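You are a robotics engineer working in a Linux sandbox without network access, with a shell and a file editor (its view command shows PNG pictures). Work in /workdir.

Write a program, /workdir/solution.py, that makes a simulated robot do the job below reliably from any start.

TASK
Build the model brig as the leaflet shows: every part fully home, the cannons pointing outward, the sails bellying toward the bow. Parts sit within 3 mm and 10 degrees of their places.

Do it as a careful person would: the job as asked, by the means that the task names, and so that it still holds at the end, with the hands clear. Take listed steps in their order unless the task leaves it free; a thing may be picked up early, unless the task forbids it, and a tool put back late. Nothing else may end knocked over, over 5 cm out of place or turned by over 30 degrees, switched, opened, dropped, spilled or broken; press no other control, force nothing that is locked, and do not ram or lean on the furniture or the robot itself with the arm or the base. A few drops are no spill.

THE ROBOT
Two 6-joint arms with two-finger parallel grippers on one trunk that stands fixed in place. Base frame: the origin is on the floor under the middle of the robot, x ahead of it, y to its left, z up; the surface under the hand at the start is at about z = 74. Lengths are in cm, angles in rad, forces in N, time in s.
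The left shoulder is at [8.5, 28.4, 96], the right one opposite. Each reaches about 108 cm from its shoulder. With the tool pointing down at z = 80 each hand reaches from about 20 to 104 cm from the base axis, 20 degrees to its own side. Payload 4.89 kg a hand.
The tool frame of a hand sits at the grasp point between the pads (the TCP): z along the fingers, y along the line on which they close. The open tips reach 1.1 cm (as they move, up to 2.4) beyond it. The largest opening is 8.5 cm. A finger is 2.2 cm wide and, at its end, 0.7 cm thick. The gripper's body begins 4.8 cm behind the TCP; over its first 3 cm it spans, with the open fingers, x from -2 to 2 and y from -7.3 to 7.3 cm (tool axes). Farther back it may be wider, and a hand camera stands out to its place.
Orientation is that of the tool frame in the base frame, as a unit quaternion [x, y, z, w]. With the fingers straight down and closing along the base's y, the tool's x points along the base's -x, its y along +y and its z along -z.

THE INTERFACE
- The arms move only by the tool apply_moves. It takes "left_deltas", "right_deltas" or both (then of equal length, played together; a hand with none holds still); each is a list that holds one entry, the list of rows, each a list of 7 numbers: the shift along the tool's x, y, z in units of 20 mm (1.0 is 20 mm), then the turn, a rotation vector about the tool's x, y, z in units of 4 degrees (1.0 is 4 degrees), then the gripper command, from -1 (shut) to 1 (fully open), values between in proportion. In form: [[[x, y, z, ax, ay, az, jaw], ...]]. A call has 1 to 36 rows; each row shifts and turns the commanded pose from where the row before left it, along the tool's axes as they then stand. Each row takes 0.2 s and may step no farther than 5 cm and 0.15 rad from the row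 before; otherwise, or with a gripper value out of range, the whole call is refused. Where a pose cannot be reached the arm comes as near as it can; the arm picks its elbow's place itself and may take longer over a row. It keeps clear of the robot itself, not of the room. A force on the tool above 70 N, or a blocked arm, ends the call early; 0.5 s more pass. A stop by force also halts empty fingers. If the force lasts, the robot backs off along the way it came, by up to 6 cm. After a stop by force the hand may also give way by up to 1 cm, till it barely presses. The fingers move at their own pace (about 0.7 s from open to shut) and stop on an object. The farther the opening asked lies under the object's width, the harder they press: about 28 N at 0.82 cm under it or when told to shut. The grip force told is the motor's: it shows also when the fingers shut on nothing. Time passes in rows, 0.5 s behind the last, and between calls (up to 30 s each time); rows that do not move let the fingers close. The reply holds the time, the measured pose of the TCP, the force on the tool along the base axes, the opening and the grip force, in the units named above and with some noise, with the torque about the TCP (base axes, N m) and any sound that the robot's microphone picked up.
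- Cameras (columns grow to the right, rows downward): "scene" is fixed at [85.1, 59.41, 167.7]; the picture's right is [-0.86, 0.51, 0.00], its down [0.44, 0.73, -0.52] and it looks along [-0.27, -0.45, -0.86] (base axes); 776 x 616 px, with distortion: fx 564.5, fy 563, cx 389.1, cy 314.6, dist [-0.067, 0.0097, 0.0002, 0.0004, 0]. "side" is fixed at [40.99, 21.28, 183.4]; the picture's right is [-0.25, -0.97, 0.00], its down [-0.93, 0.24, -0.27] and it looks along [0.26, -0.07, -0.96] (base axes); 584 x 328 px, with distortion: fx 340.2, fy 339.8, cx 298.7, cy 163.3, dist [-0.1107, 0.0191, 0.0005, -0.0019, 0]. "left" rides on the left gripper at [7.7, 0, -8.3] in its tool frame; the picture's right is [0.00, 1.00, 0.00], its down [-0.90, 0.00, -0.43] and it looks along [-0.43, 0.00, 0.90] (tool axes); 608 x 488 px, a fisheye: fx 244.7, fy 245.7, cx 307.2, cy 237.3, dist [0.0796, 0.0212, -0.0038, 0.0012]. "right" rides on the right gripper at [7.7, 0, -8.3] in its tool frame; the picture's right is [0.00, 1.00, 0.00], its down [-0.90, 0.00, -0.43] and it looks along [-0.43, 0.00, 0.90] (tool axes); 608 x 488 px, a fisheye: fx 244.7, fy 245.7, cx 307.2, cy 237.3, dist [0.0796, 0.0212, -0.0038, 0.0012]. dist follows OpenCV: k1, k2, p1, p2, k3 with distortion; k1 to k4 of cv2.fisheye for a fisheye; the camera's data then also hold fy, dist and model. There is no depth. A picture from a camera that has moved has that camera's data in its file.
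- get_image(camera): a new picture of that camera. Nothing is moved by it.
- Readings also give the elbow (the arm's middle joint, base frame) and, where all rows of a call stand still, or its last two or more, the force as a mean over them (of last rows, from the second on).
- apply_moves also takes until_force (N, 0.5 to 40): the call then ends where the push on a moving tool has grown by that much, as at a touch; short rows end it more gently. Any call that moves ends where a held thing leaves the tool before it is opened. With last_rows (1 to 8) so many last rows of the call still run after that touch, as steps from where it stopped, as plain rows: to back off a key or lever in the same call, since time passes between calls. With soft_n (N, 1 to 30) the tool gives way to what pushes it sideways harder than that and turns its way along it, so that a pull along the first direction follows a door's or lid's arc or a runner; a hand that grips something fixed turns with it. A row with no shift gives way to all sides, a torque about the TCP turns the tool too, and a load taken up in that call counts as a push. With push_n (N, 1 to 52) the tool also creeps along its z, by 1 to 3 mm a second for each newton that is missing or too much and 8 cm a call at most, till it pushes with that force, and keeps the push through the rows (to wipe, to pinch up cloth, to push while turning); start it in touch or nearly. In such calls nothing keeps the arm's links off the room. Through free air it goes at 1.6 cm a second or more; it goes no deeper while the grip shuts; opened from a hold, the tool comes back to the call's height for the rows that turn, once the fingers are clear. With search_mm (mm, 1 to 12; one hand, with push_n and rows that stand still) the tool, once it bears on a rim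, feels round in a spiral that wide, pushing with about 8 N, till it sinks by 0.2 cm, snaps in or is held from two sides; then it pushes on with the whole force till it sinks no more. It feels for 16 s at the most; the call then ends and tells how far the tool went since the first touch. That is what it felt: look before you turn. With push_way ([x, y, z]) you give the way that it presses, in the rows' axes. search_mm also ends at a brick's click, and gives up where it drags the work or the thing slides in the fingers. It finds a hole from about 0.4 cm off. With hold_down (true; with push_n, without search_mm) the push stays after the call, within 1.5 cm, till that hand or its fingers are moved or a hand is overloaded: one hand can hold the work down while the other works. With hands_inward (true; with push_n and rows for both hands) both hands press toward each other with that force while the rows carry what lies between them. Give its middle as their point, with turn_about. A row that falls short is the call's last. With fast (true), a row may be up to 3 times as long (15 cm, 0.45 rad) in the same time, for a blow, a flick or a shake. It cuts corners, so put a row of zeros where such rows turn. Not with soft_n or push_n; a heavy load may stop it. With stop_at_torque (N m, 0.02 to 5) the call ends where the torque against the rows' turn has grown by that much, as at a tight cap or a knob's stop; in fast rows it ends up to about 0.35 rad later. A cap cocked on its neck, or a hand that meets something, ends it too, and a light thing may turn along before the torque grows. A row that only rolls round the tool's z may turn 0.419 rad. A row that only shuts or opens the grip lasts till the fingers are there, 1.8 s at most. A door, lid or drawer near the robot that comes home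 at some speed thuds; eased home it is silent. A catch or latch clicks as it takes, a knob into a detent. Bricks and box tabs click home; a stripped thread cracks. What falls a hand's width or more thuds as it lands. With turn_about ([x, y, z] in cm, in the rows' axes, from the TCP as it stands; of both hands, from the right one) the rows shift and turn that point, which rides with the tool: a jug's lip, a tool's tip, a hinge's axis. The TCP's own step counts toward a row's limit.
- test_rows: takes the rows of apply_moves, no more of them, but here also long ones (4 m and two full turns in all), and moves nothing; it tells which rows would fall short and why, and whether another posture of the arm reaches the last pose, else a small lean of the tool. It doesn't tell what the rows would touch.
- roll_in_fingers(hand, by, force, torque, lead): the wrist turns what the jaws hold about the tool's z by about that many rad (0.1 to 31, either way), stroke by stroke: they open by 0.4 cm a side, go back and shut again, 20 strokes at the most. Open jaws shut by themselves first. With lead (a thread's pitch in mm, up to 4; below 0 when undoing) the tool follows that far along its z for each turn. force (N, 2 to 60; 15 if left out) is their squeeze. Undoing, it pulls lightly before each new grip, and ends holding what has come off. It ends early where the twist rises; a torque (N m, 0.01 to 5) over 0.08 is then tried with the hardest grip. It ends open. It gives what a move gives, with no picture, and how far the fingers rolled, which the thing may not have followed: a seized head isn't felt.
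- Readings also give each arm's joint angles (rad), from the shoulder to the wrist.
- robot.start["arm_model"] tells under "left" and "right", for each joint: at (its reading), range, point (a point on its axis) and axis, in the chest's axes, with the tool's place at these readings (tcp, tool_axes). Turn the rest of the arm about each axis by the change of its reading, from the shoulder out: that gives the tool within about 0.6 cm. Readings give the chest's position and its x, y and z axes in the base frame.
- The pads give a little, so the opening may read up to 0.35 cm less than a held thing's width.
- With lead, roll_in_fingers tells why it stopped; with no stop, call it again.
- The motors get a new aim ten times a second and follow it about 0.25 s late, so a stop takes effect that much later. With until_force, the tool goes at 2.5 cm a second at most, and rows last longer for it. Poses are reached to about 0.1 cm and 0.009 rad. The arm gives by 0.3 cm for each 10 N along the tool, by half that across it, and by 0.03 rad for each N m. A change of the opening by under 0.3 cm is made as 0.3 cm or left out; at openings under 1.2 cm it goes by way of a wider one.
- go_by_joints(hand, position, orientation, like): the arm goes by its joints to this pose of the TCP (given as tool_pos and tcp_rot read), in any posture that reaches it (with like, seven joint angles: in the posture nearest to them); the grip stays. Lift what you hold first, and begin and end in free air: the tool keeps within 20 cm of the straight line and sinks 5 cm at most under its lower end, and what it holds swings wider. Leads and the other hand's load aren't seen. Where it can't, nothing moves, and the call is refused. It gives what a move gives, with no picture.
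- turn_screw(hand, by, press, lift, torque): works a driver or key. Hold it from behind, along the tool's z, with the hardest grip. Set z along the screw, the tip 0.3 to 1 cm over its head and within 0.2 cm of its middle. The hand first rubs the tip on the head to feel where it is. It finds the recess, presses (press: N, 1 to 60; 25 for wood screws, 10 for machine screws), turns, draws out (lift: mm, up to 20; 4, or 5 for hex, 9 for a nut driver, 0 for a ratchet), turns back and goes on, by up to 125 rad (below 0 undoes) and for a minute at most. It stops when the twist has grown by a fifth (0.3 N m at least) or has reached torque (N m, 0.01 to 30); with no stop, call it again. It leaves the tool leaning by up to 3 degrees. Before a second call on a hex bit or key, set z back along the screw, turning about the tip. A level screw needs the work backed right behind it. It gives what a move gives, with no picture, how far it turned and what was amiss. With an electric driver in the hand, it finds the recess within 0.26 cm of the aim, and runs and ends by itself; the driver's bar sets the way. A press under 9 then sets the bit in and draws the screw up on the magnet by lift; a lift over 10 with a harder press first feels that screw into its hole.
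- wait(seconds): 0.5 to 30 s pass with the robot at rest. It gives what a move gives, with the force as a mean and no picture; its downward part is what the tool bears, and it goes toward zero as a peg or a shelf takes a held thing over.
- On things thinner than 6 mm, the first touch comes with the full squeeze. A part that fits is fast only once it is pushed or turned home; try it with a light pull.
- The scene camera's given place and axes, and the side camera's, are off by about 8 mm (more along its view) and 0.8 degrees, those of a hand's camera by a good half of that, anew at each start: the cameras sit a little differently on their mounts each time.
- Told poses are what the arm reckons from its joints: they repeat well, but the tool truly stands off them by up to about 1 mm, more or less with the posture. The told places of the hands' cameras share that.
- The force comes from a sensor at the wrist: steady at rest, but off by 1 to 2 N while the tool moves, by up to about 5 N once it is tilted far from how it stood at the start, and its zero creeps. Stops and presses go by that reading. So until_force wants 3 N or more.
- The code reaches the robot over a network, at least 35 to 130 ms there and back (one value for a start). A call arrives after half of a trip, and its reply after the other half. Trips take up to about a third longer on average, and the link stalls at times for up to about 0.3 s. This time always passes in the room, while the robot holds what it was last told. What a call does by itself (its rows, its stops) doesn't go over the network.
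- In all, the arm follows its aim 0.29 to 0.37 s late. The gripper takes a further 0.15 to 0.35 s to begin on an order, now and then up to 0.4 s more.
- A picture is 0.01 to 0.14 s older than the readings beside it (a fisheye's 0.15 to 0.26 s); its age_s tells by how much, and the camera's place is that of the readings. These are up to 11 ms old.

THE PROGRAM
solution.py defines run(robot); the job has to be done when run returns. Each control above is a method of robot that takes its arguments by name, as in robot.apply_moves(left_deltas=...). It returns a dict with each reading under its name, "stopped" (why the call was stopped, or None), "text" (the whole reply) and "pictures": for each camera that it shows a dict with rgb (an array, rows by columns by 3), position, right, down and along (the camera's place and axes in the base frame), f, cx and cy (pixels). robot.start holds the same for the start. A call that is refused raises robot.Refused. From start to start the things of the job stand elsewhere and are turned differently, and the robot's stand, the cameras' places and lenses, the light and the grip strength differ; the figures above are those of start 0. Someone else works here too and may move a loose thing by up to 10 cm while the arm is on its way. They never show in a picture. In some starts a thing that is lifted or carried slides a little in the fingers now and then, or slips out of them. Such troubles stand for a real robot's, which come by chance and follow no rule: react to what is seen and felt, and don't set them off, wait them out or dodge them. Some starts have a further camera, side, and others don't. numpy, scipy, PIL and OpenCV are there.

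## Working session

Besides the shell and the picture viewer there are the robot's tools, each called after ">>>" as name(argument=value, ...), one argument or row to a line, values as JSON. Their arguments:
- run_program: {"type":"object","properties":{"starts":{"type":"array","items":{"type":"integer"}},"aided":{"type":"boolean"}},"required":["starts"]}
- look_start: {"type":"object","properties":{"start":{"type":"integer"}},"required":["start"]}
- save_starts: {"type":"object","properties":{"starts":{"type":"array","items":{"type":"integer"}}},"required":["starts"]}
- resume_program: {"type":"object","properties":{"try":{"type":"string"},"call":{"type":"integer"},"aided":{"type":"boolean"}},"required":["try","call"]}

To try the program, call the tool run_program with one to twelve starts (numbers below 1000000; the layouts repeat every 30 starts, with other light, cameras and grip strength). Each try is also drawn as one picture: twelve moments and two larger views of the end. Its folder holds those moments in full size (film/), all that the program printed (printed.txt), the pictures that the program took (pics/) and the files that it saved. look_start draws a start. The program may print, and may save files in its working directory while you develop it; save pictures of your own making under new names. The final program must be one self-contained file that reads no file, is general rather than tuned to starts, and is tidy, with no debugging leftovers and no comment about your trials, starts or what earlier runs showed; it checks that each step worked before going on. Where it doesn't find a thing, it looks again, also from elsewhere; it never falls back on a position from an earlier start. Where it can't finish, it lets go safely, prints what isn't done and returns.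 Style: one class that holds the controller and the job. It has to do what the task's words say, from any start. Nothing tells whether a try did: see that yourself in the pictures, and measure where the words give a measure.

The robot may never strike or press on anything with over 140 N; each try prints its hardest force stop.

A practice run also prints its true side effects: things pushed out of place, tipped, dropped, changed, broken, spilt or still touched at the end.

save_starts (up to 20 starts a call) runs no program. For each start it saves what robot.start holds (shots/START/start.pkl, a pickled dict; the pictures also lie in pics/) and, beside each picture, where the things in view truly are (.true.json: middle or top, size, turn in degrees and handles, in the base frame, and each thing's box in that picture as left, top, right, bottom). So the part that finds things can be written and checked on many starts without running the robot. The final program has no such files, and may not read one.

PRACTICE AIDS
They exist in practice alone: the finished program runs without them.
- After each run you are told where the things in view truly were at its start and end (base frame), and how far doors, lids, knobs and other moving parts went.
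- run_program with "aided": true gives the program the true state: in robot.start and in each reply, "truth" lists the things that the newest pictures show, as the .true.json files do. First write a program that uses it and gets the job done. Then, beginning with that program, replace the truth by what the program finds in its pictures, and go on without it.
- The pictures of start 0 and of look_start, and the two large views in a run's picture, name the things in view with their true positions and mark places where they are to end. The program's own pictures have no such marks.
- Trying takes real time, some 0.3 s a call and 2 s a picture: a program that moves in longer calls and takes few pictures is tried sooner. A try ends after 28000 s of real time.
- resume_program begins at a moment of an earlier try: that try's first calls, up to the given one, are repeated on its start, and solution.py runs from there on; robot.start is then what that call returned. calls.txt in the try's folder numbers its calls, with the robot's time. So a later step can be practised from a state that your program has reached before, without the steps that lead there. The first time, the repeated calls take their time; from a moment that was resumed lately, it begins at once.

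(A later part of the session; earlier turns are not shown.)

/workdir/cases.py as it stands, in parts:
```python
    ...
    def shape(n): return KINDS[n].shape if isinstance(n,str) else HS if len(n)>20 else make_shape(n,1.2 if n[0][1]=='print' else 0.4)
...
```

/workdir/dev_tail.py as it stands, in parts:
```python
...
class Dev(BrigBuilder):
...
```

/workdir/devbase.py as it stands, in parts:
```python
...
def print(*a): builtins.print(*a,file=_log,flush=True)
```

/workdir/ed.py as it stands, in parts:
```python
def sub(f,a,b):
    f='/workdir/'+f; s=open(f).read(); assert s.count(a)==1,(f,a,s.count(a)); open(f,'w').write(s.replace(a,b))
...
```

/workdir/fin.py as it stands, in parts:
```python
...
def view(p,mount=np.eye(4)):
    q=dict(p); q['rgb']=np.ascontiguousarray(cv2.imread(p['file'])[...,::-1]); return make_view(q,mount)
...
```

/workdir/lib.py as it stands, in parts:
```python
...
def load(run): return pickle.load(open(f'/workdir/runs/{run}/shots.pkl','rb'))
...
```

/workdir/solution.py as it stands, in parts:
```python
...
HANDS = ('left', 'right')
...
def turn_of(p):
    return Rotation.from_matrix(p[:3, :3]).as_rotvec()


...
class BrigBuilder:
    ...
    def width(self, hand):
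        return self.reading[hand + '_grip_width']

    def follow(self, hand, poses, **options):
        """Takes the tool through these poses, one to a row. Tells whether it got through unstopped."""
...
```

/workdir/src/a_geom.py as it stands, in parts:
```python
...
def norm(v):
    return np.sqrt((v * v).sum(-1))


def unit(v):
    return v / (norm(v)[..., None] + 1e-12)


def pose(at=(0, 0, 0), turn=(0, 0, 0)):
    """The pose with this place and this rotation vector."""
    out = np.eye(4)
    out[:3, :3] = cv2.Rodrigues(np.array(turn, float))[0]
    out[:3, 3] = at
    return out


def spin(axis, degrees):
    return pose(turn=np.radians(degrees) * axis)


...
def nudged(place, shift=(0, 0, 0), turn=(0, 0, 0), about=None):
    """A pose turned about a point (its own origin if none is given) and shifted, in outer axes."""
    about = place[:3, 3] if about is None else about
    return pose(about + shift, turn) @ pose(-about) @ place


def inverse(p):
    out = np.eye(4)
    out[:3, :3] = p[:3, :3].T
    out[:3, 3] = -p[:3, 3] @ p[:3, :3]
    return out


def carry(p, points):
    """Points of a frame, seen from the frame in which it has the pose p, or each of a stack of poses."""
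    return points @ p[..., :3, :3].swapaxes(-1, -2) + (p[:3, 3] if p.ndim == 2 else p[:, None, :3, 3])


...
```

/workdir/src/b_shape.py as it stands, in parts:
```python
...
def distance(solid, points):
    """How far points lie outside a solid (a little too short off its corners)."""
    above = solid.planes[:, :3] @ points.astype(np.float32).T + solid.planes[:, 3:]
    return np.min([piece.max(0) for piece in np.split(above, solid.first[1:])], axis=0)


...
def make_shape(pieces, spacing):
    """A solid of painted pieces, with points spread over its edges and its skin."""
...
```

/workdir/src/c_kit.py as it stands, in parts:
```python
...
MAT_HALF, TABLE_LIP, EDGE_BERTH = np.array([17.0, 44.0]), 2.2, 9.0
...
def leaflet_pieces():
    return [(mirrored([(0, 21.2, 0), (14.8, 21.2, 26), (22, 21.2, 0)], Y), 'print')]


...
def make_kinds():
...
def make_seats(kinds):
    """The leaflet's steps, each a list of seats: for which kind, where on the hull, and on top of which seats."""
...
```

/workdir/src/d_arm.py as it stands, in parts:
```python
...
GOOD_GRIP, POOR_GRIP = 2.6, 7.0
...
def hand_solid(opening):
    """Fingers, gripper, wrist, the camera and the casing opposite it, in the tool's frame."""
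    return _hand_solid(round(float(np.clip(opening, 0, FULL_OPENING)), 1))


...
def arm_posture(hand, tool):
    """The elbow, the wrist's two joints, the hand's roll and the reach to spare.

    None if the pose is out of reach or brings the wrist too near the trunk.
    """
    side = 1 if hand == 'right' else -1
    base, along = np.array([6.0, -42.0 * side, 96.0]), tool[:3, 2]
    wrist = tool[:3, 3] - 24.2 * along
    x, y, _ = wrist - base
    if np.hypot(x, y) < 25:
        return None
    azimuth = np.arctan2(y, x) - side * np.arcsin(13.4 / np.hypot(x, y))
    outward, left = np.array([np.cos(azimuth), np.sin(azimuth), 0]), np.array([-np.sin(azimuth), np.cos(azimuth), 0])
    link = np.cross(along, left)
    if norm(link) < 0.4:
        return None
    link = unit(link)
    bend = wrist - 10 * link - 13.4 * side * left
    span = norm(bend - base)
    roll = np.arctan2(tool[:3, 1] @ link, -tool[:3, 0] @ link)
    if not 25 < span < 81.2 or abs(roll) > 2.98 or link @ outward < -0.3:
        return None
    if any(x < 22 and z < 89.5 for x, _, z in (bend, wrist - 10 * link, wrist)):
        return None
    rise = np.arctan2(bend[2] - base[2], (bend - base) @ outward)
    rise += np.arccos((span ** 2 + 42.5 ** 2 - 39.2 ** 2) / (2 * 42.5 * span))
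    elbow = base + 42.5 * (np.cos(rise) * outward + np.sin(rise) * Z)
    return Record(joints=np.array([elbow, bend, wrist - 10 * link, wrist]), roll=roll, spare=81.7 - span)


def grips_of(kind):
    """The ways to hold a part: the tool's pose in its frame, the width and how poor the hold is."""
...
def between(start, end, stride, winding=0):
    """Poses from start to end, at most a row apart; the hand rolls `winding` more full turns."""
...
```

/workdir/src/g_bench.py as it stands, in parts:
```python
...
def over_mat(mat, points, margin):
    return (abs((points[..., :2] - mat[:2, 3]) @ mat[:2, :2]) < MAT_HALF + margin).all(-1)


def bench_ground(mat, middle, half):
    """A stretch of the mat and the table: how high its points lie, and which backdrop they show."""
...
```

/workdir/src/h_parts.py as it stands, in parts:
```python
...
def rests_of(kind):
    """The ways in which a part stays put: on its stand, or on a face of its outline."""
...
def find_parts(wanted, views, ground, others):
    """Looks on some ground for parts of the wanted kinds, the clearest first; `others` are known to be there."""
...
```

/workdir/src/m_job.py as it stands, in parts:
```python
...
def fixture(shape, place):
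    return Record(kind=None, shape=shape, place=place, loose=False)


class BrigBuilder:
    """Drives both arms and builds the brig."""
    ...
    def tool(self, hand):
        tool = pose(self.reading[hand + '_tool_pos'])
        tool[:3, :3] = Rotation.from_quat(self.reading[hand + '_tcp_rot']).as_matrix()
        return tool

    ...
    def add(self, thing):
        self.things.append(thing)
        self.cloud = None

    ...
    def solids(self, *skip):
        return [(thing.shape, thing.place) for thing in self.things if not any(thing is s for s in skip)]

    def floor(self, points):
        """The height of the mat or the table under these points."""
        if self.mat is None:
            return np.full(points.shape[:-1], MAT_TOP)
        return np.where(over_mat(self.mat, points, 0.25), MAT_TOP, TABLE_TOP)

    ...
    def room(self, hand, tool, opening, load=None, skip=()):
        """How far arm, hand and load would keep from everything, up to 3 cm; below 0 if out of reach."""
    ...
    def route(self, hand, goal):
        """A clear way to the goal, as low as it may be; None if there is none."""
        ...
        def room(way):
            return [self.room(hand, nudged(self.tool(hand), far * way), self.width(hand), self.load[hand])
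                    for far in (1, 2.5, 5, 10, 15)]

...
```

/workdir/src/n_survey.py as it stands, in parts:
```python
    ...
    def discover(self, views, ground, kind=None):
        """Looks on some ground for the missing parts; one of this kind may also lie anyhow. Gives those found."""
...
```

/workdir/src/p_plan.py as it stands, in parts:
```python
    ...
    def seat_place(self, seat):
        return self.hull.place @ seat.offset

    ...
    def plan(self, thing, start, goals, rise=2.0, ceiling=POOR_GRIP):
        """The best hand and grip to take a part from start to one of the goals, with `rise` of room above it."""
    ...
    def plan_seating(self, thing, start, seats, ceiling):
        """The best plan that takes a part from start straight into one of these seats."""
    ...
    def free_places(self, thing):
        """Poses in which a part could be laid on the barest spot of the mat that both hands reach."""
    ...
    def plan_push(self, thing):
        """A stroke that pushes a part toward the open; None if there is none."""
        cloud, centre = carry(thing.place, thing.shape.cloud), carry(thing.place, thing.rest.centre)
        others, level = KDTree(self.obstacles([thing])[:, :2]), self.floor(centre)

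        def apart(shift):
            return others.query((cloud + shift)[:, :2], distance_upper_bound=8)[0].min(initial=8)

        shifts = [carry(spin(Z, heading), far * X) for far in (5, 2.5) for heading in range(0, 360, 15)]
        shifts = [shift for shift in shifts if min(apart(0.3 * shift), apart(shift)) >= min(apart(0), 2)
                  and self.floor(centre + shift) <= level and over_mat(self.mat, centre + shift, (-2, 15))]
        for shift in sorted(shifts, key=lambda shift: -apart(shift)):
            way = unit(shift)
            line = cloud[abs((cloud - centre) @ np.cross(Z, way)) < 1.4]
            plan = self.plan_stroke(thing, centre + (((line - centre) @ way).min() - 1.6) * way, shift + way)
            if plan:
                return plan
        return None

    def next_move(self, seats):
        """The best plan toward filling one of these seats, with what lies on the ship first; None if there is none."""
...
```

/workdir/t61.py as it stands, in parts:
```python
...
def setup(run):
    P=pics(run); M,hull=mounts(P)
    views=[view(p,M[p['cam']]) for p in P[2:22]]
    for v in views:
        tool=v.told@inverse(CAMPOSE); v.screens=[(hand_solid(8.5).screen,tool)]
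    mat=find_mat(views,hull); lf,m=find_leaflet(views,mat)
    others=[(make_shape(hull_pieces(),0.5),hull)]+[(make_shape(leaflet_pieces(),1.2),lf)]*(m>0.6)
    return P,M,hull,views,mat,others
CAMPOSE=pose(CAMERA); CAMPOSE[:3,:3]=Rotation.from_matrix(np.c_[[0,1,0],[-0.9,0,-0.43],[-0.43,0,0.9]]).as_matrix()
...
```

```bash
cd /workdir && cat > t65.py <<'E'
from t61 import *
import os
run='034_start145'
def base():
    if not os.path.exists('c145.pkl'):
        P,M,hull,views,mat,others=setup(run)
        kinds=make_kinds(); wanted=[s.kind for st in make_seats(kinds) for s in st]
        found=find_parts(wanted,views,bench_ground(mat,mat[:3,3],MAT_HALF+13),others)
        pickle.dump((P,M,hull,mat,others[1][1],[(t.kind.name,t.place) for t in found]),open('c145.pkl','wb'))
    return pickle.load(open('c145.pkl','rb'))
P,M,hull,mat,leaf,found=base()
def world(done=('cannon','boat','deck house','helm','mast')):
    b=BrigBuilder(Record(start={})); b.note=lambda *a:0
    b.hull.place=hull; b.add(b.hull); b.mat=mat; b.add(fixture(make_shape(leaflet_pieces(),1.2),leaf))
    for s in b.seats:
        if s.kind.name in done or s is b.steps[5][0]:
            s.part=Record(kind=s.kind,shape=s.kind.shape,place=b.seat_place(s),loose=False); b.add(s.part)
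    for n,p in found:
        k=b.kinds[n]
        if k.stand: b.add(fixture(k.stand.shape,p@k.stand.place))
        if n not in done and n!='wide sail':
            b.add(Record(kind=k,shape=k.shape,place=p,loose=True,rest=rests_of(k)[-1] if k.stand else max(rests_of(k),key=lambda r:r.place[2,2]),upright=not k.stand,sure=True))
    return b
def V(idx,w=0):
    vs=[view(P[i],M[P[i]['cam']]) for i in idx]
    for v in vs: v.screens=[(hand_solid(w).screen,v.told@inverse(CAMPOSE))]
    return vs
if __name__=='__main__':
    print(hull[:3,3],mat[:3,3],leaf[:3,3])
    for idx,at,w in (((104,105,106),(42,-18),2.5),((107,108,109),(42,-18),0)):
        b=world(); k=b.kinds['wide sail']
        t,=b.discover(V(idx,w),bench_ground(mat,np.array([*at,75.]),7),k)
        print(t.place.round(2),t.share,[round(np.degrees(np.arccos(t.place[2,:3]@r.place[2,:3]))) for r in rests_of(k)])
        seats=[b.steps[5][1]]
        t0=time.time(); p=b.plan_seating(t,t.place,seats,POOR_GRIP); print('direct',p and (p.cost,p.hand),time.time()-t0)
        places=b.free_places(t)
        for i,pl in enumerate(places):
            p=b.plan_seating(t,pl,seats,POOR_GRIP); q=b.plan(t,t.place,[pl])
            print(i//8,i%8*45,pl[:3,3].round(1),pl[2,:3].round(2),p and (round(p.cost,2),p.hand,p.tool[:3,2].round(2)),q and round(q.cost,2))
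E
python3 t65.py
```

```text
[59.951  1.554 82.132] [54.951 -0.446 74.8  ] [81.151  7.354 74.   ]
[[  0.32   0.69  -0.65  42.17]
 [  0.31  -0.73  -0.62 -19.26]
 [ -0.9   -0.01  -0.44  76.46]
 [  0.     0.     0.     1.  ]] 0.6313988833440364 [4, 175, 116]
direct (np.float64(3.7698633040296614), 'left') 0.16040396690368652
0 0 [ 42.9 -19.   76.4] [-0.93  0.02 -0.37] None 0.48
0 45 [ 42.7 -18.7  76.4] [-0.93  0.02 -0.37] None 0.39
0 90 [ 42.5 -18.5  76.4] [-0.93  0.02 -0.37] (np.float64(3.42), 'left', array([ 0.87,  0.  , -0.5 ])) 0.37
0 135 [ 42.2 -18.6  76.4] [-0.93  0.02 -0.37] None 0.36
0 180 [ 42.1 -18.9  76.4] [-0.93  0.02 -0.37] None 0.34
0 225 [ 42.2 -19.2  76.4] [-0.93  0.02 -0.37] (np.float64(3.46), 'left', array([ 0.87,  0.  , -0.5 ])) 0.34
0 270 [ 42.4 -19.3  76.4] [-0.93  0.02 -0.37] None 0.36
0 315 [ 42.7 -19.2  76.4] [-0.93  0.02 -0.37] None 0.38
1 0 [ 41.9 -18.9  75.5] [0.85 0.   0.52] (np.float64(1.94), 'left', array([-0.26,  0.  , -0.97])) None
1 45 [ 42.1 -19.3  75.5] [0.85 0.   0.52] (np.float64(2.01), 'left', array([-0.26,  0.  , -0.97])) None
1 90 [ 42.5 -19.5  75.5] [0.85 0.   0.52] (np.float64(2.41), 'right', array([-0.71,  0.  , -0.71])) None
1 135 [ 42.8 -19.3  75.5] [0.85 0.   0.52] (np.float64(3.88), 'right', array([-0.71,  0.  , -0.71])) None
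1 180 [ 43.  -18.9  75.5] [0.85 0.   0.52] (np.float64(2.51), 'left', array([-0.71,  0.  , -0.71])) None
1 225 [ 42.8 -18.6  75.5] [0.85 0.   0.52] (np.float64(3.88), 'right', array([-0.71,  0.  , -0.71])) None
1 270 [ 42.5 -18.4  75.5] [0.85 0.   0.52] (np.float64(1.93), 'left', array([-0.26,  0.  , -0.97])) None
1 315 [ 42.1 -18.6  75.5] [0.85 0.   0.52] (np.float64(1.91), 'left', array([-0.26,  0.  , -0.97])) None
[[  0.31   0.7   -0.64  41.55]
 [  0.31  -0.71  -0.63 -18.6 ]
 [ -0.9   -0.01  -0.44  76.48]
 [  0.     0.     0.     1.  ]] 0.6300151470699368 [4, 175, 116]
direct (np.float64(3.563161320852585), 'left') 0.12158751487731934
0 0 [ 42.9 -19.   76.4] [-0.93  0.02 -0.37] None 0.47
0 45 [ 42.7 -18.7  76.4] [-0.93  0.02 -0.37] None 0.45
0 90 [ 42.5 -18.5  76.4] [-0.93  0.02 -0.37] (np.float64(3.42), 'left', array([ 0.87,  0.  , -0.5 ])) 0.42
0 135 [ 42.2 -18.6  76.4] [-0.93  0.02 -0.37] None 0.41
0 180 [ 42.1 -18.9  76.4] [-0.93  0.02 -0.37] None 0.43
0 225 [ 42.2 -19.2  76.4] [-0.93  0.02 -0.37] (np.float64(3.46), 'left', array([ 0.87,  0.  , -0.5 ])) 0.45
0 270 [ 42.4 -19.3  76.4] [-0.93  0.02 -0.37] None 0.48
0 315 [ 42.7 -19.2  76.4] [-0.93  0.02 -0.37] None 0.51
1 0 [ 41.9 -18.9  75.5] [0.85 0.   0.52] (np.float64(1.94), 'left', array([-0.26,  0.  , -0.97])) None
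1 45 [ 42.1 -19.3  75.5] [0.85 0.   0.52] (np.float64(2.01), 'left', array([-0.26,  0.  , -0.97])) None
1 90 [ 42.5 -19.5  75.5] [0.85 0.   0.52] (np.float64(2.41), 'right', array([-0.71,  0.  , -0.71])) None
1 135 [ 42.8 -19.3  75.5] [0.85 0.   0.52] (np.float64(3.88), 'right', array([-0.71,  0.  , -0.71])) None
1 180 [ 43.  -18.9  75.5] [0.85 0.   0.52] (np.float64(2.51), 'left', array([-0.71,  0.  , -0.71])) None
1 225 [ 42.8 -18.6  75.5] [0.85 0.   0.52] (np.float64(3.88), 'right', array([-0.71,  0.  , -0.71])) None
1 270 [ 42.5 -18.4  75.5] [0.85 0.   0.52] (np.float64(1.93), 'left', array([-0.26,  0.  , -0.97])) None
1 315 [ 42.1 -18.6  75.5] [0.85 0.   0.52] (np.float64(1.91), 'left', array([-0.26,  0.  , -0.97])) None
```

```bash
cd /workdir && cat > t66.py <<'E'
from t65 import *
def at(b,hand,tool,w):
    b.reading[hand+'_tool_pos']=tool[:3,3]; b.reading[hand+'_tcp_rot']=Rotation.from_matrix(tool[:3,:3]).as_quat(); b.reading[hand+'_grip_width']=w; b.jaw[hand]=w
def why(hand,tool):
    side = 1 if hand == 'right' else -1
    base, along = np.array([6.0, -42.0 * side, 96.0]), tool[:3, 2]
    wrist = tool[:3, 3] - 24.2 * along
    x, y, _ = wrist - base
    azimuth = np.arctan2(y, x) - side * np.arcsin(13.4 / np.hypot(x, y))
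    outward, left = np.array([np.cos(azimuth), np.sin(azimuth), 0]), np.array([-np.sin(azimuth), np.cos(azimuth), 0])
    link = np.cross(along, left); n=norm(link); link=unit(link)
    bend = wrist - 10 * link - 13.4 * side * left
    return f'n {n:.2f} span {norm(bend-base):.1f} roll {np.arctan2(tool[:3, 1] @ link, -tool[:3, 0] @ link):.2f} out {link@outward:.2f} wrist {wrist.round(0)}'
if __name__=='__main__':
    b=world(); k=b.kinds['wide sail']; vs=V((104,105,106),2.5)
    t,=b.discover(vs,bench_ground(mat,np.array([42,-18,75.]),7),k)
    print(P[106]['cam']); at(b,P[106]['cam'],vs[-1].told@inverse(CAMPOSE),2.5)
    p=b.next_move([b.steps[5][1]]); print(p.hand,p.cost,bool(p.seat))
    goal=t.place@p.tool@pose(-6*Z); print(goal.round(2),why(p.hand,goal)); print(why(p.hand,b.tool(p.hand)))
    r=b.route(p.hand,goal); print(r and len(r))
    for w in (0,-1,1):
        for q in between(b.tool(p.hand),goal,2,w)[::3]: print(w,q[:3,3].round(0),why(p.hand,q),round(b.room(p.hand,q,3),1))
E
python3 t66.py
```

```text
left
left 3.7698633040296614 True
[[  0.41   0.69   0.6   36.36]
 [  0.38  -0.73   0.57 -24.8 ]
 [  0.83  -0.01  -0.56  80.66]
 [  0.     0.     0.     1.  ]] n 0.65 span 72.6 roll 0.92 out 0.86 wrist [ 22. -39.  94.]
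n 0.87 span 70.2 roll -2.07 out 0.96 wrist [ 34. -31. 113.]
26
0 [ 41. -20.  92.] n 0.86 span 70.2 roll -2.21 out 0.96 wrist [ 33. -31. 112.] 3.0
0 [ 40. -21.  90.] n 0.83 span 70.2 roll -2.66 out 0.96 wrist [ 32. -33. 110.] 3.0
0 [ 40. -22.  89.] n 0.80 span 70.3 roll -3.10 out 0.95 wrist [ 30. -34. 107.] -1.0
0 [ 39. -22.  87.] n 0.77 span 70.5 roll 2.74 out 0.94 wrist [ 28. -35. 105.] 3.0
0 [ 38. -23.  86.] n 0.74 span 70.9 roll 2.29 out 0.92 wrist [ 27. -36. 102.] 3.0
0 [ 38. -24.  84.] n 0.71 span 71.3 roll 1.84 out 0.91 wrist [ 25. -37. 100.] 3.0
0 [ 37. -24.  82.] n 0.68 span 71.9 roll 1.38 out 0.89 wrist [ 23. -38.  97.] 3.0
0 [ 36. -25.  81.] n 0.65 span 72.6 roll 0.92 out 0.86 wrist [ 22. -39.  94.] 3.0
-1 [ 41. -20.  92.] n 0.87 span 70.2 roll -2.21 out 0.96 wrist [ 34. -31. 113.] 3.0
-1 [ 41. -20.  92.] n 0.86 span 70.2 roll -2.63 out 0.96 wrist [ 33. -32. 112.] 3.0
-1 [ 41. -21.  91.] n 0.85 span 70.2 roll -3.06 out 0.96 wrist [ 33. -32. 111.] -1.0
-1 [ 41. -21.  91.] n 0.84 span 70.2 roll 2.80 out 0.96 wrist [ 32. -32. 110.] 3.0
-1 [ 40. -21.  90.] n 0.83 span 70.2 roll 2.37 out 0.96 wrist [ 31. -33. 109.] 3.0
-1 [ 40. -21.  90.] n 0.82 span 70.2 roll 1.94 out 0.95 wrist [ 31. -33. 109.] 3.0
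-1 [ 40. -21.  89.] n 0.81 span 70.3 roll 1.51 out 0.95 wrist [ 30. -33. 108.] 3.0
-1 [ 40. -22.  89.] n 0.80 span 70.3 roll 1.09 out 0.95 wrist [ 30. -34. 107.] 3.0
-1 [ 40. -22.  88.] n 0.79 span 70.4 roll 0.66 out 0.94 wrist [ 29. -34. 106.] 3.0
-1 [ 39. -22.  88.] n 0.78 span 70.5 roll 0.23 out 0.94 wrist [ 29. -35. 105.] 3.0
-1 [ 39. -22.  87.] n 0.77 span 70.6 roll -0.20 out 0.94 wrist [ 28. -35. 105.] 3.0
-1 [ 39. -23.  87.] n 0.76 span 70.7 roll -0.63 out 0.93 wrist [ 28. -35. 104.] 3.0
-1 [ 39. -23.  86.] n 0.75 span 70.8 roll -1.05 out 0.93 wrist [ 27. -36. 103.] 3.0
-1 [ 38. -23.  85.] n 0.74 span 70.9 roll -1.48 out 0.92 wrist [ 26. -36. 102.] 3.0
-1 [ 38. -23.  85.] n 0.73 span 71.0 roll -1.91 out 0.92 wrist [ 26. -36. 101.] 3.0
-1 [ 38. -23.  84.] n 0.72 span 71.2 roll -2.34 out 0.91 wrist [ 25. -37. 100.] 3.0
-1 [ 38. -24.  84.] n 0.71 span 71.3 roll -2.77 out 0.91 wrist [ 25. -37.  99.] 3.0
-1 [ 37. -24.  83.] n 0.70 span 71.5 roll 3.08 out 0.90 wrist [ 24. -37.  99.] -1.0
-1 [ 37. -24.  83.] n 0.69 span 71.7 roll 2.65 out 0.89 wrist [ 24. -38.  98.] 3.0
-1 [ 37. -24.  82.] n 0.68 span 71.9 roll 2.22 out 0.89 wrist [ 23. -38.  97.] 3.0
-1 [ 37. -24.  82.] n 0.67 span 72.1 roll 1.79 out 0.88 wrist [ 23. -38.  96.] 3.0
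-1 [ 37. -25.  81.] n 0.66 span 72.4 roll 1.35 out 0.87 wrist [ 22. -38.  95.] 3.0
-1 [ 36. -25.  81.] n 0.65 span 72.6 roll 0.92 out 0.86 wrist [ 22. -39.  94.] 3.0
1 [ 41. -20.  92.] n 0.86 span 70.2 roll -1.94 out 0.96 wrist [ 33. -31. 112.] 3.0
1 [ 41. -21.  91.] n 0.84 span 70.2 roll -1.56 out 0.96 wrist [ 32. -33. 110.] 3.0
1 [ 40. -22.  89.] n 0.81 span 70.3 roll -1.18 out 0.95 wrist [ 30. -34. 108.] 3.0
1 [ 39. -22.  88.] n 0.78 span 70.5 roll -0.80 out 0.94 wrist [ 29. -35. 105.] 3.0
1 [ 39. -23.  86.] n 0.76 span 70.7 roll -0.43 out 0.93 wrist [ 27. -35. 103.] 3.0
1 [ 38. -23.  85.] n 0.73 span 71.1 roll -0.06 out 0.91 wrist [ 26. -36. 101.] 3.0
1 [ 37. -24.  83.] n 0.70 span 71.6 roll 0.31 out 0.90 wrist [ 24. -37.  98.] 3.0
1 [ 37. -24.  82.] n 0.67 span 72.2 roll 0.68 out 0.88 wrist [ 23. -38.  96.] 3.0
```

```bash
cd /workdir && { cat src/[a-y]_*.py | grep -v 'self\.note('; cat <<'E'

def run(robot):
    b = BrigBuilder(robot)
    goal = np.array([[0.41,0.69,0.6,36.36],[0.38,-0.73,0.57,-24.8],[0.83,-0.01,-0.56,80.66],[0,0,0,1]])
    goal[:3,:3] = Rotation.from_matrix(goal[:3,:3]).as_matrix()
    poses = between(b.tool('left'), goal, 4.5, 1)
    steps = [inverse(a) @ c for a, c in zip([b.tool('left')] + poses, poses)]
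    rows = [[*map(float, s[:3, 3] / 2), *map(float, np.degrees(turn_of(s)) / 4), -0.3] for s in steps]
    print(len(rows), robot.test_rows(left_deltas=[rows])['text'])
    print(robot.start['right_elbow'], robot.start['right_joint angles'])
    b.jaw['left']=3; b.follow('left', poses); print(b.reading['text'])
E
} > solution.py
```

```text
(no output)
```

>>> resume_program(
  try="034_start145",
  call=391,
)

```text
start 145: the program ran to its end; ended at 976 s after 2 calls; force stops 0; side effects: none; picture: runs/035_start145/film.png
truly, at the start (base frame, cm): ship cannon middle [43.4, 41.6, 76.1], turned 53.0 degrees; ship cannon middle [37.0, -8.6, 75.3], turned 0.0 degrees; ship cannon middle [45.6, 3.2, 76.1], turned 164.0 degrees; ship cannon middle [50.3, 0.9, 76.1], turned 0.0 degrees; deck house middle [48.2, -11.7, 76.7], turned -101.0 degrees; ship boat middle [47.4, 11.4, 76.0], turned 99.0 degrees; ship helm middle [41.8, -5.0, 76.8], turned -136.0 degrees; thick mast middle [66.0, -32.0, 80.9], turned -90.0 degrees; wide sail middle [63.0, 36.2, 78.9], turned -90.0 degrees; topmast middle [52.8, -30.0, 79.5], turned -8.0 degrees; narrow sail middle [47.0, 36.2, 79.1], turned -90.0 degrees; pennant middle [41.0, -34.7, 76.8], turned -52.0 degrees; thick mast middle [66.0, -39.0, 80.9], turned -90.0 degrees; wide sail middle [63.0, 28.7, 78.9], turned -90.0 degrees; topmast middle [59.6, -37.2, 79.5], turned -81.0 degrees; narrow sail middle [47.0, 28.7, 79.1], turned -90.0 degrees
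truly, at the end (base frame, cm): ship cannon middle [56.3, -4.0, 82.9], turned -90.0 degrees; ship cannon middle [63.6, 4.5, 82.9], turned 90.0 degrees; ship cannon middle [63.7, -4.0, 82.9], turned 90.0 degrees; ship cannon middle [56.2, 4.5, 82.9], turned -90.0 degrees; deck house middle [59.9, 13.3, 83.5], turned -90.0 degrees; ship boat middle [59.9, 0.2, 82.8], turned 90.0 degrees; ship helm middle [59.8, 18.4, 83.6], turned -90.0 degrees; thick mast middle [60.0, -8.5, 86.1], turned -180.0 degrees; wide sail middle [60.0, -9.3, 88.0], turned -90.0 degrees; topmast middle [52.8, -30.0, 79.5], turned -8.0 degrees; narrow sail middle [47.0, 36.2, 79.1], turned -90.0 degrees; pennant middle [41.0, -34.7, 76.8], turned -52.0 degrees; thick mast middle [59.8, 8.3, 86.1], turned -90.0 degrees; wide sail middle [43.2, -18.2, 76.1], turned 44.0 degrees; topmast middle [59.6, -37.2, 79.5], turned -81.0 degrees; narrow sail middle [47.0, 28.7, 79.1], turned -90.0 degrees
24 left hand would fall short: row 11, 12, 13, 14, 15, 16, 17, 18, 19, 20 (row 11: the arm would meet the other arm; short by 0.3 cm and 0.07 rad; no clear posture reaches the last pose from here)
[-1.61, -30.88, 136.3] [-0.92, -0.323, 0.0, 2.044, 1.721, 1.571, -0.222]
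clock: 976.1
left_tool_pos: [39.25, -22.24, 87.3]
left_tcp_rot: [0.232, 0.901, 0.327, 0.164]
left_contact_force: [-0.8, 2.5, 3.9]
left_wrist_torque: [-0.55, 0.17, -0.17]
left_grip_width: 3.0
left_grip_force: 0.1
left_joint angles: [1.119, 0.887, 0.0, 1.063, 1.6, 2.25, 0.738]
left_elbow: [19.81, 12.1, 122.89]
left hand out of reach, approached as far as the arm can: row 11 (row 11: the arm would meet the other arm; short by 0.3 cm and 0.07 rad)
right_tool_pos: [38.03, -61.95, 106.21]
right_tcp_rot: [0.342, 0.94, 0.0, 0.0]
right_contact_force: [1.0, 0.5, -0.2]
right_wrist_torque: [-0.07, 0.16, 0.01]
right_grip_width: 1.68
right_grip_force: 0.1
right_joint angles: [-0.92, -0.323, 0.0, 2.044, 1.721, 1.571, -0.222]
right_elbow: [-1.61, -30.88, 136.3]
left joints allow a turn about the tool's z of: [3.665, -2.269]
chest position: [0.01, 0.0, 95.99]
chest axes: [[1.0, 0.0, 0.0001], [0.0, 1.0, 0.0], [-0.0001, 0.0, 1.0]]
```

```bash
cd /workdir && cat ed.py mk.sh && python3 - <<'E'
from ed import *
sub('src/d_arm.py','''    None if the pose is out of reach or brings the wrist too near the trunk.''','''    None if the pose is out of reach or brings the wrist too near the trunk or the other, parked arm.''')
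sub('src/d_arm.py','''    if any(x < 22 and z < 89.5 for x, _, z in (bend, wrist - 10 * link, wrist)):
        return None''','''    joints = [bend, wrist - 10 * link, wrist]
    if any(x < 22 and z < 89.5 or np.hypot(x - 15, y - 31 * side) < 16 for x, y, z in joints):
        return None''')
sub('src/d_arm.py','''np.array([elbow, bend, wrist - 10 * link, wrist])''','''np.array([elbow] + joints)''')
E
cat > t67.py <<'E'
from t66 import *
seats=lambda b:[b.steps[5][1]]
for idx,at_,w in (((71,72,73),(61,25),4),((78,79,80),(58,25),0),((84,85,86),(58,25),0),((90,91,92),(60,25),0),((96,97,98),(62,25),0),((104,105,106),(42,-18),2.5)):
    b=world(); k=b.kinds['wide sail']; vs=V(idx,w)
    t=[t for t in b.discover(vs,bench_ground(mat,np.array([*at_,75.]),7),k) if not t.rest.stand][0]
    at(b,'left',vs[-1].told@inverse(CAMPOSE),w)
    t0=time.time(); p=b.next_move(seats(b)); t1=time.time(); q=None if p else b.plan_push(t)
    print(idx,t.place[:3,3].round(1),t.place[:2,1].round(2),p and (p.hand,round(p.cost,2),bool(p.seat),p.goal[:3,3].round(1),p.goal[:2,1].round(2)),round(t1-t0,1),q and (q.hand,q.shift.round(1),q.tool[:3,3].round(1),q.tool[:3,2].round(2)),round(time.time()-t1,1))
    pickle.dump(t.place,open(f'/tmp/sail{idx[0]}.pkl','wb'))
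E
python3 t67.py
```

```text
def sub(f,a,b):
    f='/workdir/'+f; s=open(f).read(); assert s.count(a)==1,(f,a,s.count(a)); open(f,'w').write(s.replace(a,b))
def between(f,a,b,new):
    f='/workdir/'+f; s=open(f).read(); i=s.index(a); j=s.index(b,i) if b else len(s); open(f,'w').write(s[:i]+new+s[j:])
#!/bin/bash
cd /workdir; cat src/a_*.py dev_head.py src/[b-y]_*.py dev_tail.py > solution.py; python3 -m py_compile solution.py
(71, 72, 73) [62.1 21.4 76.4] [ 0.95 -0.32] None 7.0 ('left', array([-0.9,  3.4,  0. ]), array([64.9, 18. , 77.7]), array([-0.71,  0.  , -0.71])) 1.4
(78, 79, 80) [61.1 21.8 76.5] [ 0.75 -0.66] None 7.2 ('left', array([-4.2,  4.2,  0. ]), array([68.8, 17.2, 77.7]), array([-0.5 , -0.5 , -0.71])) 1.4
(84, 85, 86) [60.1 22.4 76.5] [ 0.78 -0.62] None 8.0 ('left', array([3.4, 0.9, 0. ]), array([56.6, 23.4, 77.7]), array([-0.  , -0.71, -0.71])) 1.6
(90, 91, 92) [61.1 21.8 76.4] [ 0.98 -0.2 ] None 7.5 ('left', array([6., 0., 0.]), array([52.5, 23.3, 77.8]), array([-0.  , -0.42, -0.91])) 2.7
(96, 97, 98) [61.4 22.6 76.4] [ 0.98 -0.2 ] None 7.5 ('left', array([6., 0., 0.]), array([53.5, 23.7, 77.8]), array([-0.3 , -0.3 , -0.91])) 0.3
(104, 105, 106) [ 42.2 -19.3  76.5] [ 0.69 -0.73] ('right', np.float64(0.37), False, array([ 42.5, -18.5,  76.4]), array([-1.  ,  0.02])) 1.5 None 0.0
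```

```bash
cd /workdir && python3 - <<'E'
from ed import *
between('src/p_plan.py','    def plan_push(self, thing):','            way = unit(shift)','''    def plan_push(self, thing):
        """A stroke that pushes a part toward the open, best to where it can be taken up; None if there is none."""
        cloud, centre = carry(thing.place, thing.shape.cloud), carry(thing.place, thing.rest.centre)
        others = [(shape, inverse(place)) for shape, place in self.solids(thing)
                  if norm(carry(place, shape.middle) - centre) < shape.radius + thing.shape.radius + 12]

        def apart(shift):
            return min([distance(shape, carry(back, cloud + shift)).min() for shape, back in others] + [6])

        def is_free(shift):
            return (self.floor(centre + shift) <= self.floor(centre) and over_mat(self.mat, centre + shift, (-2, 15))
                    and apart(shift) > least)

        def merit(shift):
            end = nudged(thing.place, shift)
            return apart(shift) + 6 * bool(self.plan(thing, end, [end]))

        least, shifts = min(apart(0) - 0.15, 0.5), []
        for heading in range(0, 360, 15):
            steps = np.arange(0.5, 8, 0.5)[:, None] * carry(spin(Z, heading), X)
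            shifts += list(itertools.takewhile(is_free, steps))[4::5]
        for shift in sorted(shifts, key=merit, reverse=True):
''')
E
python3 t67.py
```

```text
(71, 72, 73) [62.1 21.4 76.4] [ 0.95 -0.32] None 7.3 ('left', array([ 7.4, -4.2,  0. ]), array([55.3, 26.9, 77.8]), array([-0.3 , -0.3 , -0.91])) 11.5
(78, 79, 80) [61.1 21.8 76.5] [ 0.75 -0.66] None 6.6 ('left', array([ 3. , -1.7,  0. ]), array([53.8, 26.5, 77.5]), array([ 0.,  0., -1.])) 27.9
(84, 85, 86) [60.1 22.4 76.5] [ 0.78 -0.62] None 7.1 ('left', array([-3.5,  0. ,  0. ]), array([69.5, 22.7, 77.5]), array([ 0.,  0., -1.])) 35.4
(90, 91, 92) [61.1 21.8 76.4] [ 0.98 -0.2 ] None 6.4 ('left', array([6., 0., 0.]), array([52.5, 23.3, 77.8]), array([-0.  , -0.42, -0.91])) 37.8
(96, 97, 98) [61.4 22.6 76.4] [ 0.98 -0.2 ] None 6.3 ('left', array([6., 0., 0.]), array([53.5, 23.7, 77.8]), array([-0.3 , -0.3 , -0.91])) 16.3
(104, 105, 106) [ 42.2 -19.3  76.5] [ 0.69 -0.73] ('right', np.float64(0.37), False, array([ 42.5, -18.5,  76.4]), array([-1.  ,  0.02])) 1.3 None 0.0
```

```bash
cd /workdir && cat > t68.py <<'E'
from t66 import *
for i in (71,78,84,90):
    b=world(); k=b.kinds['wide sail']
    t=Record(kind=k,shape=k.shape,place=pickle.load(open(f'/tmp/sail{i}.pkl','rb')),loose=True,rest=rests_of(k)[0],upright=False); b.add(t)
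    pl,ps=b.plan,b.plan_stroke; T=[0,0]; out=[]
    def plan(th,s,g):
        t0=time.time(); r=pl(th,s,g); T[0]+=time.time()-t0; out.append(f"{(s-t.place)[:2,3].round(1)}{'Y' if r else 'n'}"); return r
    def stroke(th,s,sh):
        t0=time.time(); r=ps(th,s,sh); T[1]+=time.time()-t0; print('   stroke',s.round(1),sh.round(1),bool(r)); return r
    b.plan,b.plan_stroke=plan,stroke
    grips_of(k); t0=time.time(); b.plan_push(t); print(i,time.time()-t0,T,*out)
E
python3 t68.py
```

```text
   stroke [53.7 24.1 75.6] [ 8.2 -2.2  0. ] False
   stroke [53.5 21.8 75.6] [8.5 0.  0. ] False
   stroke [54.6 26.2 75.6] [ 7.4 -4.2  0. ] True
71 10.767277240753174 [9.34315037727356, 1.2500207424163818] [2.5 0. ]Y [5. 0.]Y [7.5 0. ]Y [2.4 0.6]Y [4.8 1.3]Y [2.2 1.2]Y [1.8 1.8]Y [1.2 2.2]Y [0.6 2.4]Y [0.  2.5]Y [ 1.2 -2.2]n [ 1.8 -1.8]n [ 2.2 -1.2]n [ 4.3 -2.5]Y [ 6.5 -3.8]Y [ 2.4 -0.6]Y [ 4.8 -1.3]Y [ 7.2 -1.9]Y
   stroke [55.4 23.7 75.6] [ 8.2 -2.2  0. ] False
   stroke [53.8 26.5 75.6] [ 7.4 -4.2  0. ] False
   stroke [53.8 26.5 75.6] [ 3.  -1.7  0. ] True
78 25.431535720825195 [24.051648139953613, 1.0206494331359863] [2.5 0. ]Y [2.4 0.6]Y [2.2 1.2]Y [1.8 1.8]Y [1.2 2.2]Y [0.6 2.4]Y [0.  2.5]Y [-0.6  2.4]Y [-1.3  4.8]Y [-1.2  2.2]Y [-2.5  4.3]Y [-3.8  6.5]Y [-1.8  1.8]Y [-3.5  3.5]Y [-5.3  5.3]Y [-2.2  1.2]Y [-4.3  2.5]Y [-6.5  3.8]Y [-2.4  0.6]n [-4.8  1.3]Y [-7.2  1.9]Y [-2.5  0. ]n [-5.  0.]Y [-7.5  0. ]Y [ 0.6 -2.4]n [ 1.2 -2.2]n [ 1.8 -1.8]n [ 3.5 -3.5]n [ 5.3 -5.3]Y [ 2.2 -1.2]Y [ 4.3 -2.5]Y [ 6.5 -3.8]Y [ 2.4 -0.6]Y [ 4.8 -1.3]Y [ 7.2 -1.9]Y
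   stroke [53.5 24.6 75.7] [ 8.2 -2.2  0. ] False
   stroke [64.3 16.  75.7] [-3.   5.2  0. ] False
   stroke [61.7 17.9 75.7] [-0.9  3.4  0. ] False
   stroke [60.4 18.8 75.7] [0.  3.5 0. ] False
   stroke [52.8 27.1 75.7] [ 7.4 -4.2  0. ] False
   stroke [64.3 16.  75.7] [-1.7  3.   0. ] False
   stroke [69.5 22.7 75.7] [-3.5  0.   0. ] True
84 35.02225637435913 [32.41857552528381, 2.190584659576416] [2.5 0. ]Y [2.4 0.6]Y [2.2 1.2]Y [1.8 1.8]Y [1.2 2.2]Y [0.6 2.4]Y [0.  2.5]Y [-0.6  2.4]Y [-1.3  4.8]Y [-1.2  2.2]Y [-2.5  4.3]Y [-3.8  6.5]Y [-1.8  1.8]Y [-3.5  3.5]Y [-5.3  5.3]Y [-2.2  1.2]Y [-4.3  2.5]Y [-6.5  3.8]Y [-2.4  0.6]Y [-4.8  1.3]Y [-7.2  1.9]Y [-2.5  0. ]Y [-5.  0.]Y [-7.5  0. ]Y [-2.4 -0.6]n [-4.8 -1.3]Y [-2.2 -1.2]n [ 0.6 -2.4]n [ 1.2 -2.2]n [ 1.8 -1.8]n [ 3.5 -3.5]n [ 5.3 -5.3]n [ 2.2 -1.2]n [ 4.3 -2.5]n [ 6.5 -3.8]Y [ 2.4 -0.6]Y [ 4.8 -1.3]Y [ 7.2 -1.9]Y
   stroke [52.5 22.3 75.5] [8.5 0.  0. ] False
   stroke [52.9 24.5 75.5] [ 8.2 -2.2  0. ] False
   stroke [52.5 22.3 75.5] [6. 0. 0.] True
90 37.71384859085083 [36.06385564804077, 1.262840986251831] [2.5 0. ]Y [5. 0.]Y [7.5 0. ]Y [2.4 0.6]Y [4.8 1.3]Y [2.2 1.2]Y [4.3 2.5]Y [1.8 1.8]Y [1.2 2.2]Y [0.6 2.4]Y [0.  2.5]Y [-0.6  2.4]Y [-1.2  2.2]Y [-1.8  1.8]Y [-3.5  3.5]Y [-2.2  1.2]n [-4.3  2.5]Y [-6.5  3.8]Y [-2.4  0.6]n [-4.8  1.3]Y [-7.2  1.9]Y [-2.4 -0.6]n [-4.8 -1.3]n [-7.2 -1.9]Y [-2.2 -1.2]n [-4.3 -2.5]n [-1.8 -1.8]n [ 0.  -2.5]n [ 0.6 -2.4]n [ 1.2 -2.2]n [ 1.8 -1.8]n [ 3.5 -3.5]n [ 2.2 -1.2]n [ 4.3 -2.5]n [ 6.5 -3.8]Y [ 2.4 -0.6]Y [ 4.8 -1.3]Y [ 7.2 -1.9]Y
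```

```bash
cd /workdir && python3 - <<'E'
from ed import *
between('src/p_plan.py','        def merit(shift):','        least, shifts =','')
sub('src/p_plan.py','sorted(shifts, key=merit, reverse=True)','sorted(shifts, key=apart, reverse=True)')
sub('src/p_plan.py','toward the open, best to where it can be taken up; None','toward the open; None')
E
python3 t67.py
cat > mkres.py <<'E'
from t65 import *
import subprocess
subprocess.run('./mk.sh')
sail=pickle.load(open('/tmp/sail71.pkl','rb'))
L=lambda a:'np.array(%r)'%np.asarray(a).tolist()
open('solution.py','a').write(f'''
def survey(b):
    b.mount=dict(left={L(M['left'])},right={L(M['right'])}); b.jaw={{h:b.width(h) for h in HANDS}}
    b.hull.place={L(hull)}; b.add(b.hull); b.mat={L(mat)}; b.add(fixture(make_shape(leaflet_pieces(),1.2),{L(leaf)}))
    done=('cannon','boat','deck house','helm','mast')
    for s in b.seats:
        if s.kind.name in done or s is b.steps[5][0]:
            s.part=Record(kind=s.kind,shape=s.kind.shape,place=b.seat_place(s),loose=False,clarity=1); b.add(s.part)
    for n,p in [{",".join("(%r,%s)"%(n,L(p)) for n,p in found)}]:
        k=b.kinds[n]
        if k.stand: b.add(fixture(k.stand.shape,p@k.stand.place))
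        if n not in done and n!='wide sail':
            b.add(Record(kind=k,shape=k.shape,place=p,loose=True,rest=rests_of(k)[-1] if k.stand else max(rests_of(k),key=lambda r:r.place[2,2]),upright=not k.stand,sure=True,views=[],score=9,share=0.5))
    k=b.kinds['wide sail']; b.add(Record(kind=k,shape=k.shape,place={L(sail)},loose=True,rest=rests_of(k)[0],upright=False,sure=False,views=[],score=9,share=0.5))
    return True
Dev.survey=survey
SKIP=('topmast','narrow sail','pennant')
''')
E
python3 mkres.py
```

```text
(71, 72, 73) [62.1 21.4 76.4] [ 0.95 -0.32] None 6.9 ('left', array([ 7.4, -4.2,  0. ]), array([55.3, 26.9, 77.8]), array([-0.3 , -0.3 , -0.91])) 1.5
(78, 79, 80) [61.1 21.8 76.5] [ 0.75 -0.66] None 6.7 ('left', array([ 3. , -1.7,  0. ]), array([53.8, 26.5, 77.5]), array([ 0.,  0., -1.])) 1.3
(84, 85, 86) [60.1 22.4 76.5] [ 0.78 -0.62] None 6.9 ('left', array([-3.5,  0. ,  0. ]), array([69.5, 22.7, 77.5]), array([ 0.,  0., -1.])) 3.0
(90, 91, 92) [61.1 21.8 76.4] [ 0.98 -0.2 ] None 6.5 ('left', array([6., 0., 0.]), array([52.5, 23.3, 77.8]), array([-0.  , -0.42, -0.91])) 1.7
(96, 97, 98) [61.4 22.6 76.4] [ 0.98 -0.2 ] None 6.9 ('left', array([6., 0., 0.]), array([53.5, 23.7, 77.8]), array([-0.3 , -0.3 , -0.91])) 0.8
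(104, 105, 106) [ 42.2 -19.3  76.5] [ 0.69 -0.73] ('right', np.float64(0.37), False, array([ 42.5, -18.5,  76.4]), array([-1.  ,  0.02])) 1.6 None 0.0
```

>>> resume_program(
  try="034_start145",
  call=295,
)

```text
start 145: the program crashed; ended at 650 s after 0 calls; force stops 0; side effects: none; picture: runs/036_start145/film.png
truly, at the start (base frame, cm): ship cannon middle [43.4, 41.6, 76.1], turned 53.0 degrees; ship cannon middle [37.0, -8.6, 75.3], turned 0.0 degrees; ship cannon middle [45.6, 3.2, 76.1], turned 164.0 degrees; ship cannon middle [50.3, 0.9, 76.1], turned 0.0 degrees; deck house middle [48.2, -11.7, 76.7], turned -101.0 degrees; ship boat middle [47.4, 11.4, 76.0], turned 99.0 degrees; ship helm middle [41.8, -5.0, 76.8], turned -136.0 degrees; thick mast middle [66.0, -32.0, 80.9], turned -90.0 degrees; wide sail middle [63.0, 36.2, 78.9], turned -90.0 degrees; topmast middle [52.8, -30.0, 79.5], turned -8.0 degrees; narrow sail middle [47.0, 36.2, 79.1], turned -90.0 degrees; pennant middle [41.0, -34.7, 76.8], turned -52.0 degrees; thick mast middle [66.0, -39.0, 80.9], turned -90.0 degrees; wide sail middle [63.0, 28.7, 78.9], turned -90.0 degrees; topmast middle [59.6, -37.2, 79.5], turned -81.0 degrees; narrow sail middle [47.0, 28.7, 79.1], turned -90.0 degrees
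truly, at the end (base frame, cm): ship cannon middle [56.3, -4.0, 82.9], turned -90.0 degrees; ship cannon middle [63.7, 4.5, 82.9], turned 90.0 degrees; ship cannon middle [63.7, -4.0, 82.9], turned 90.0 degrees; ship cannon middle [56.3, 4.5, 82.9], turned -89.0 degrees; deck house middle [60.0, 13.3, 83.5], turned -90.0 degrees; ship boat middle [60.0, 0.2, 82.8], turned 90.0 degrees; ship helm middle [60.0, 18.4, 83.6], turned -90.0 degrees; thick mast middle [60.0, -8.5, 86.1], turned 180.0 degrees; wide sail middle [60.0, -9.4, 88.0], turned -90.0 degrees; topmast middle [52.8, -30.0, 79.5], turned -8.0 degrees; narrow sail middle [47.0, 36.2, 79.1], turned -90.0 degrees; pennant middle [41.0, -34.7, 76.8], turned -52.0 degrees; thick mast middle [60.0, 8.3, 86.1], turned -90.0 degrees; wide sail middle [62.5, 22.7, 76.1], turned 72.0 degrees; topmast middle [59.6, -37.2, 79.5], turned -81.0 degrees; narrow sail middle [47.0, 28.7, 79.1], turned -90.0 degrees
Traceback (most recent call last):
  File "solution.py", line 2062, in run
    d.dropped=set(); d.spoilt=set(); d.rng=np.random.default_rng(int(1000*sum(robot.start['left_tool_pos']))+int(robot.start['pictures']['left']['rgb'].sum()))
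                                                                                                                 ~~~~~~~~~~~~~~~~~~~~~~~^^^^^^^^
KeyError: 'left'
```

```bash
cd /workdir && sed -i "s/+int(robot.start\['pictures'\]\['left'\]\['rgb'\].sum()))/+sum(int(p['rgb'].sum()) for p in robot.start['pictures'].values()))/" dev_tail.py && python3 mkres.py
```

```text
(no output)
```

>>> resume_program(
  try="034_start145",
  call=295,
)

```text
start 145: the program ran to its end; ended at 1230 s after 154 calls; force stops 0; side effects: none; picture: runs/037_start145/film.png
truly, at the start (base frame, cm): ship cannon middle [43.4, 41.6, 76.1], turned 53.0 degrees; ship cannon middle [37.0, -8.6, 75.3], turned 0.0 degrees; ship cannon middle [45.6, 3.2, 76.1], turned 164.0 degrees; ship cannon middle [50.3, 0.9, 76.1], turned 0.0 degrees; deck house middle [48.2, -11.7, 76.7], turned -101.0 degrees; ship boat middle [47.4, 11.4, 76.0], turned 99.0 degrees; ship helm middle [41.8, -5.0, 76.8], turned -136.0 degrees; thick mast middle [66.0, -32.0, 80.9], turned -90.0 degrees; wide sail middle [63.0, 36.2, 78.9], turned -90.0 degrees; topmast middle [52.8, -30.0, 79.5], turned -8.0 degrees; narrow sail middle [47.0, 36.2, 79.1], turned -90.0 degrees; pennant middle [41.0, -34.7, 76.8], turned -52.0 degrees; thick mast middle [66.0, -39.0, 80.9], turned -90.0 degrees; wide sail middle [63.0, 28.7, 78.9], turned -90.0 degrees; topmast middle [59.6, -37.2, 79.5], turned -81.0 degrees; narrow sail middle [47.0, 28.7, 79.1], turned -90.0 degrees
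truly, at the end (base frame, cm): ship cannon middle [56.3, -4.0, 82.9], turned -90.0 degrees; ship cannon middle [63.7, 4.5, 82.9], turned 90.0 degrees; ship cannon middle [63.7, -4.0, 82.9], turned 90.0 degrees; ship cannon middle [56.3, 4.5, 82.9], turned -89.0 degrees; deck house middle [60.0, 13.3, 83.5], turned -90.0 degrees; ship boat middle [60.0, 0.2, 82.8], turned 90.0 degrees; ship helm middle [60.0, 18.4, 83.6], turned -90.0 degrees; thick mast middle [60.0, -8.5, 86.1], turned 180.0 degrees; wide sail middle [60.0, -9.3, 88.0], turned -90.0 degrees; topmast middle [52.8, -30.0, 79.5], turned -8.0 degrees; narrow sail middle [47.0, 36.2, 79.1], turned -90.0 degrees; pennant middle [41.0, -34.7, 76.8], turned -52.0 degrees; thick mast middle [60.0, 8.3, 86.1], turned -90.0 degrees; wide sail middle [62.5, 22.7, 76.1], turned 72.0 degrees; topmast middle [59.6, -37.2, 79.5], turned -81.0 degrees; narrow sail middle [47.0, 28.7, 79.1], turned -90.0 degrees
Not fitted: wide sail, topmast, topmast, narrow sail, narrow sail, pennant, pennant
```

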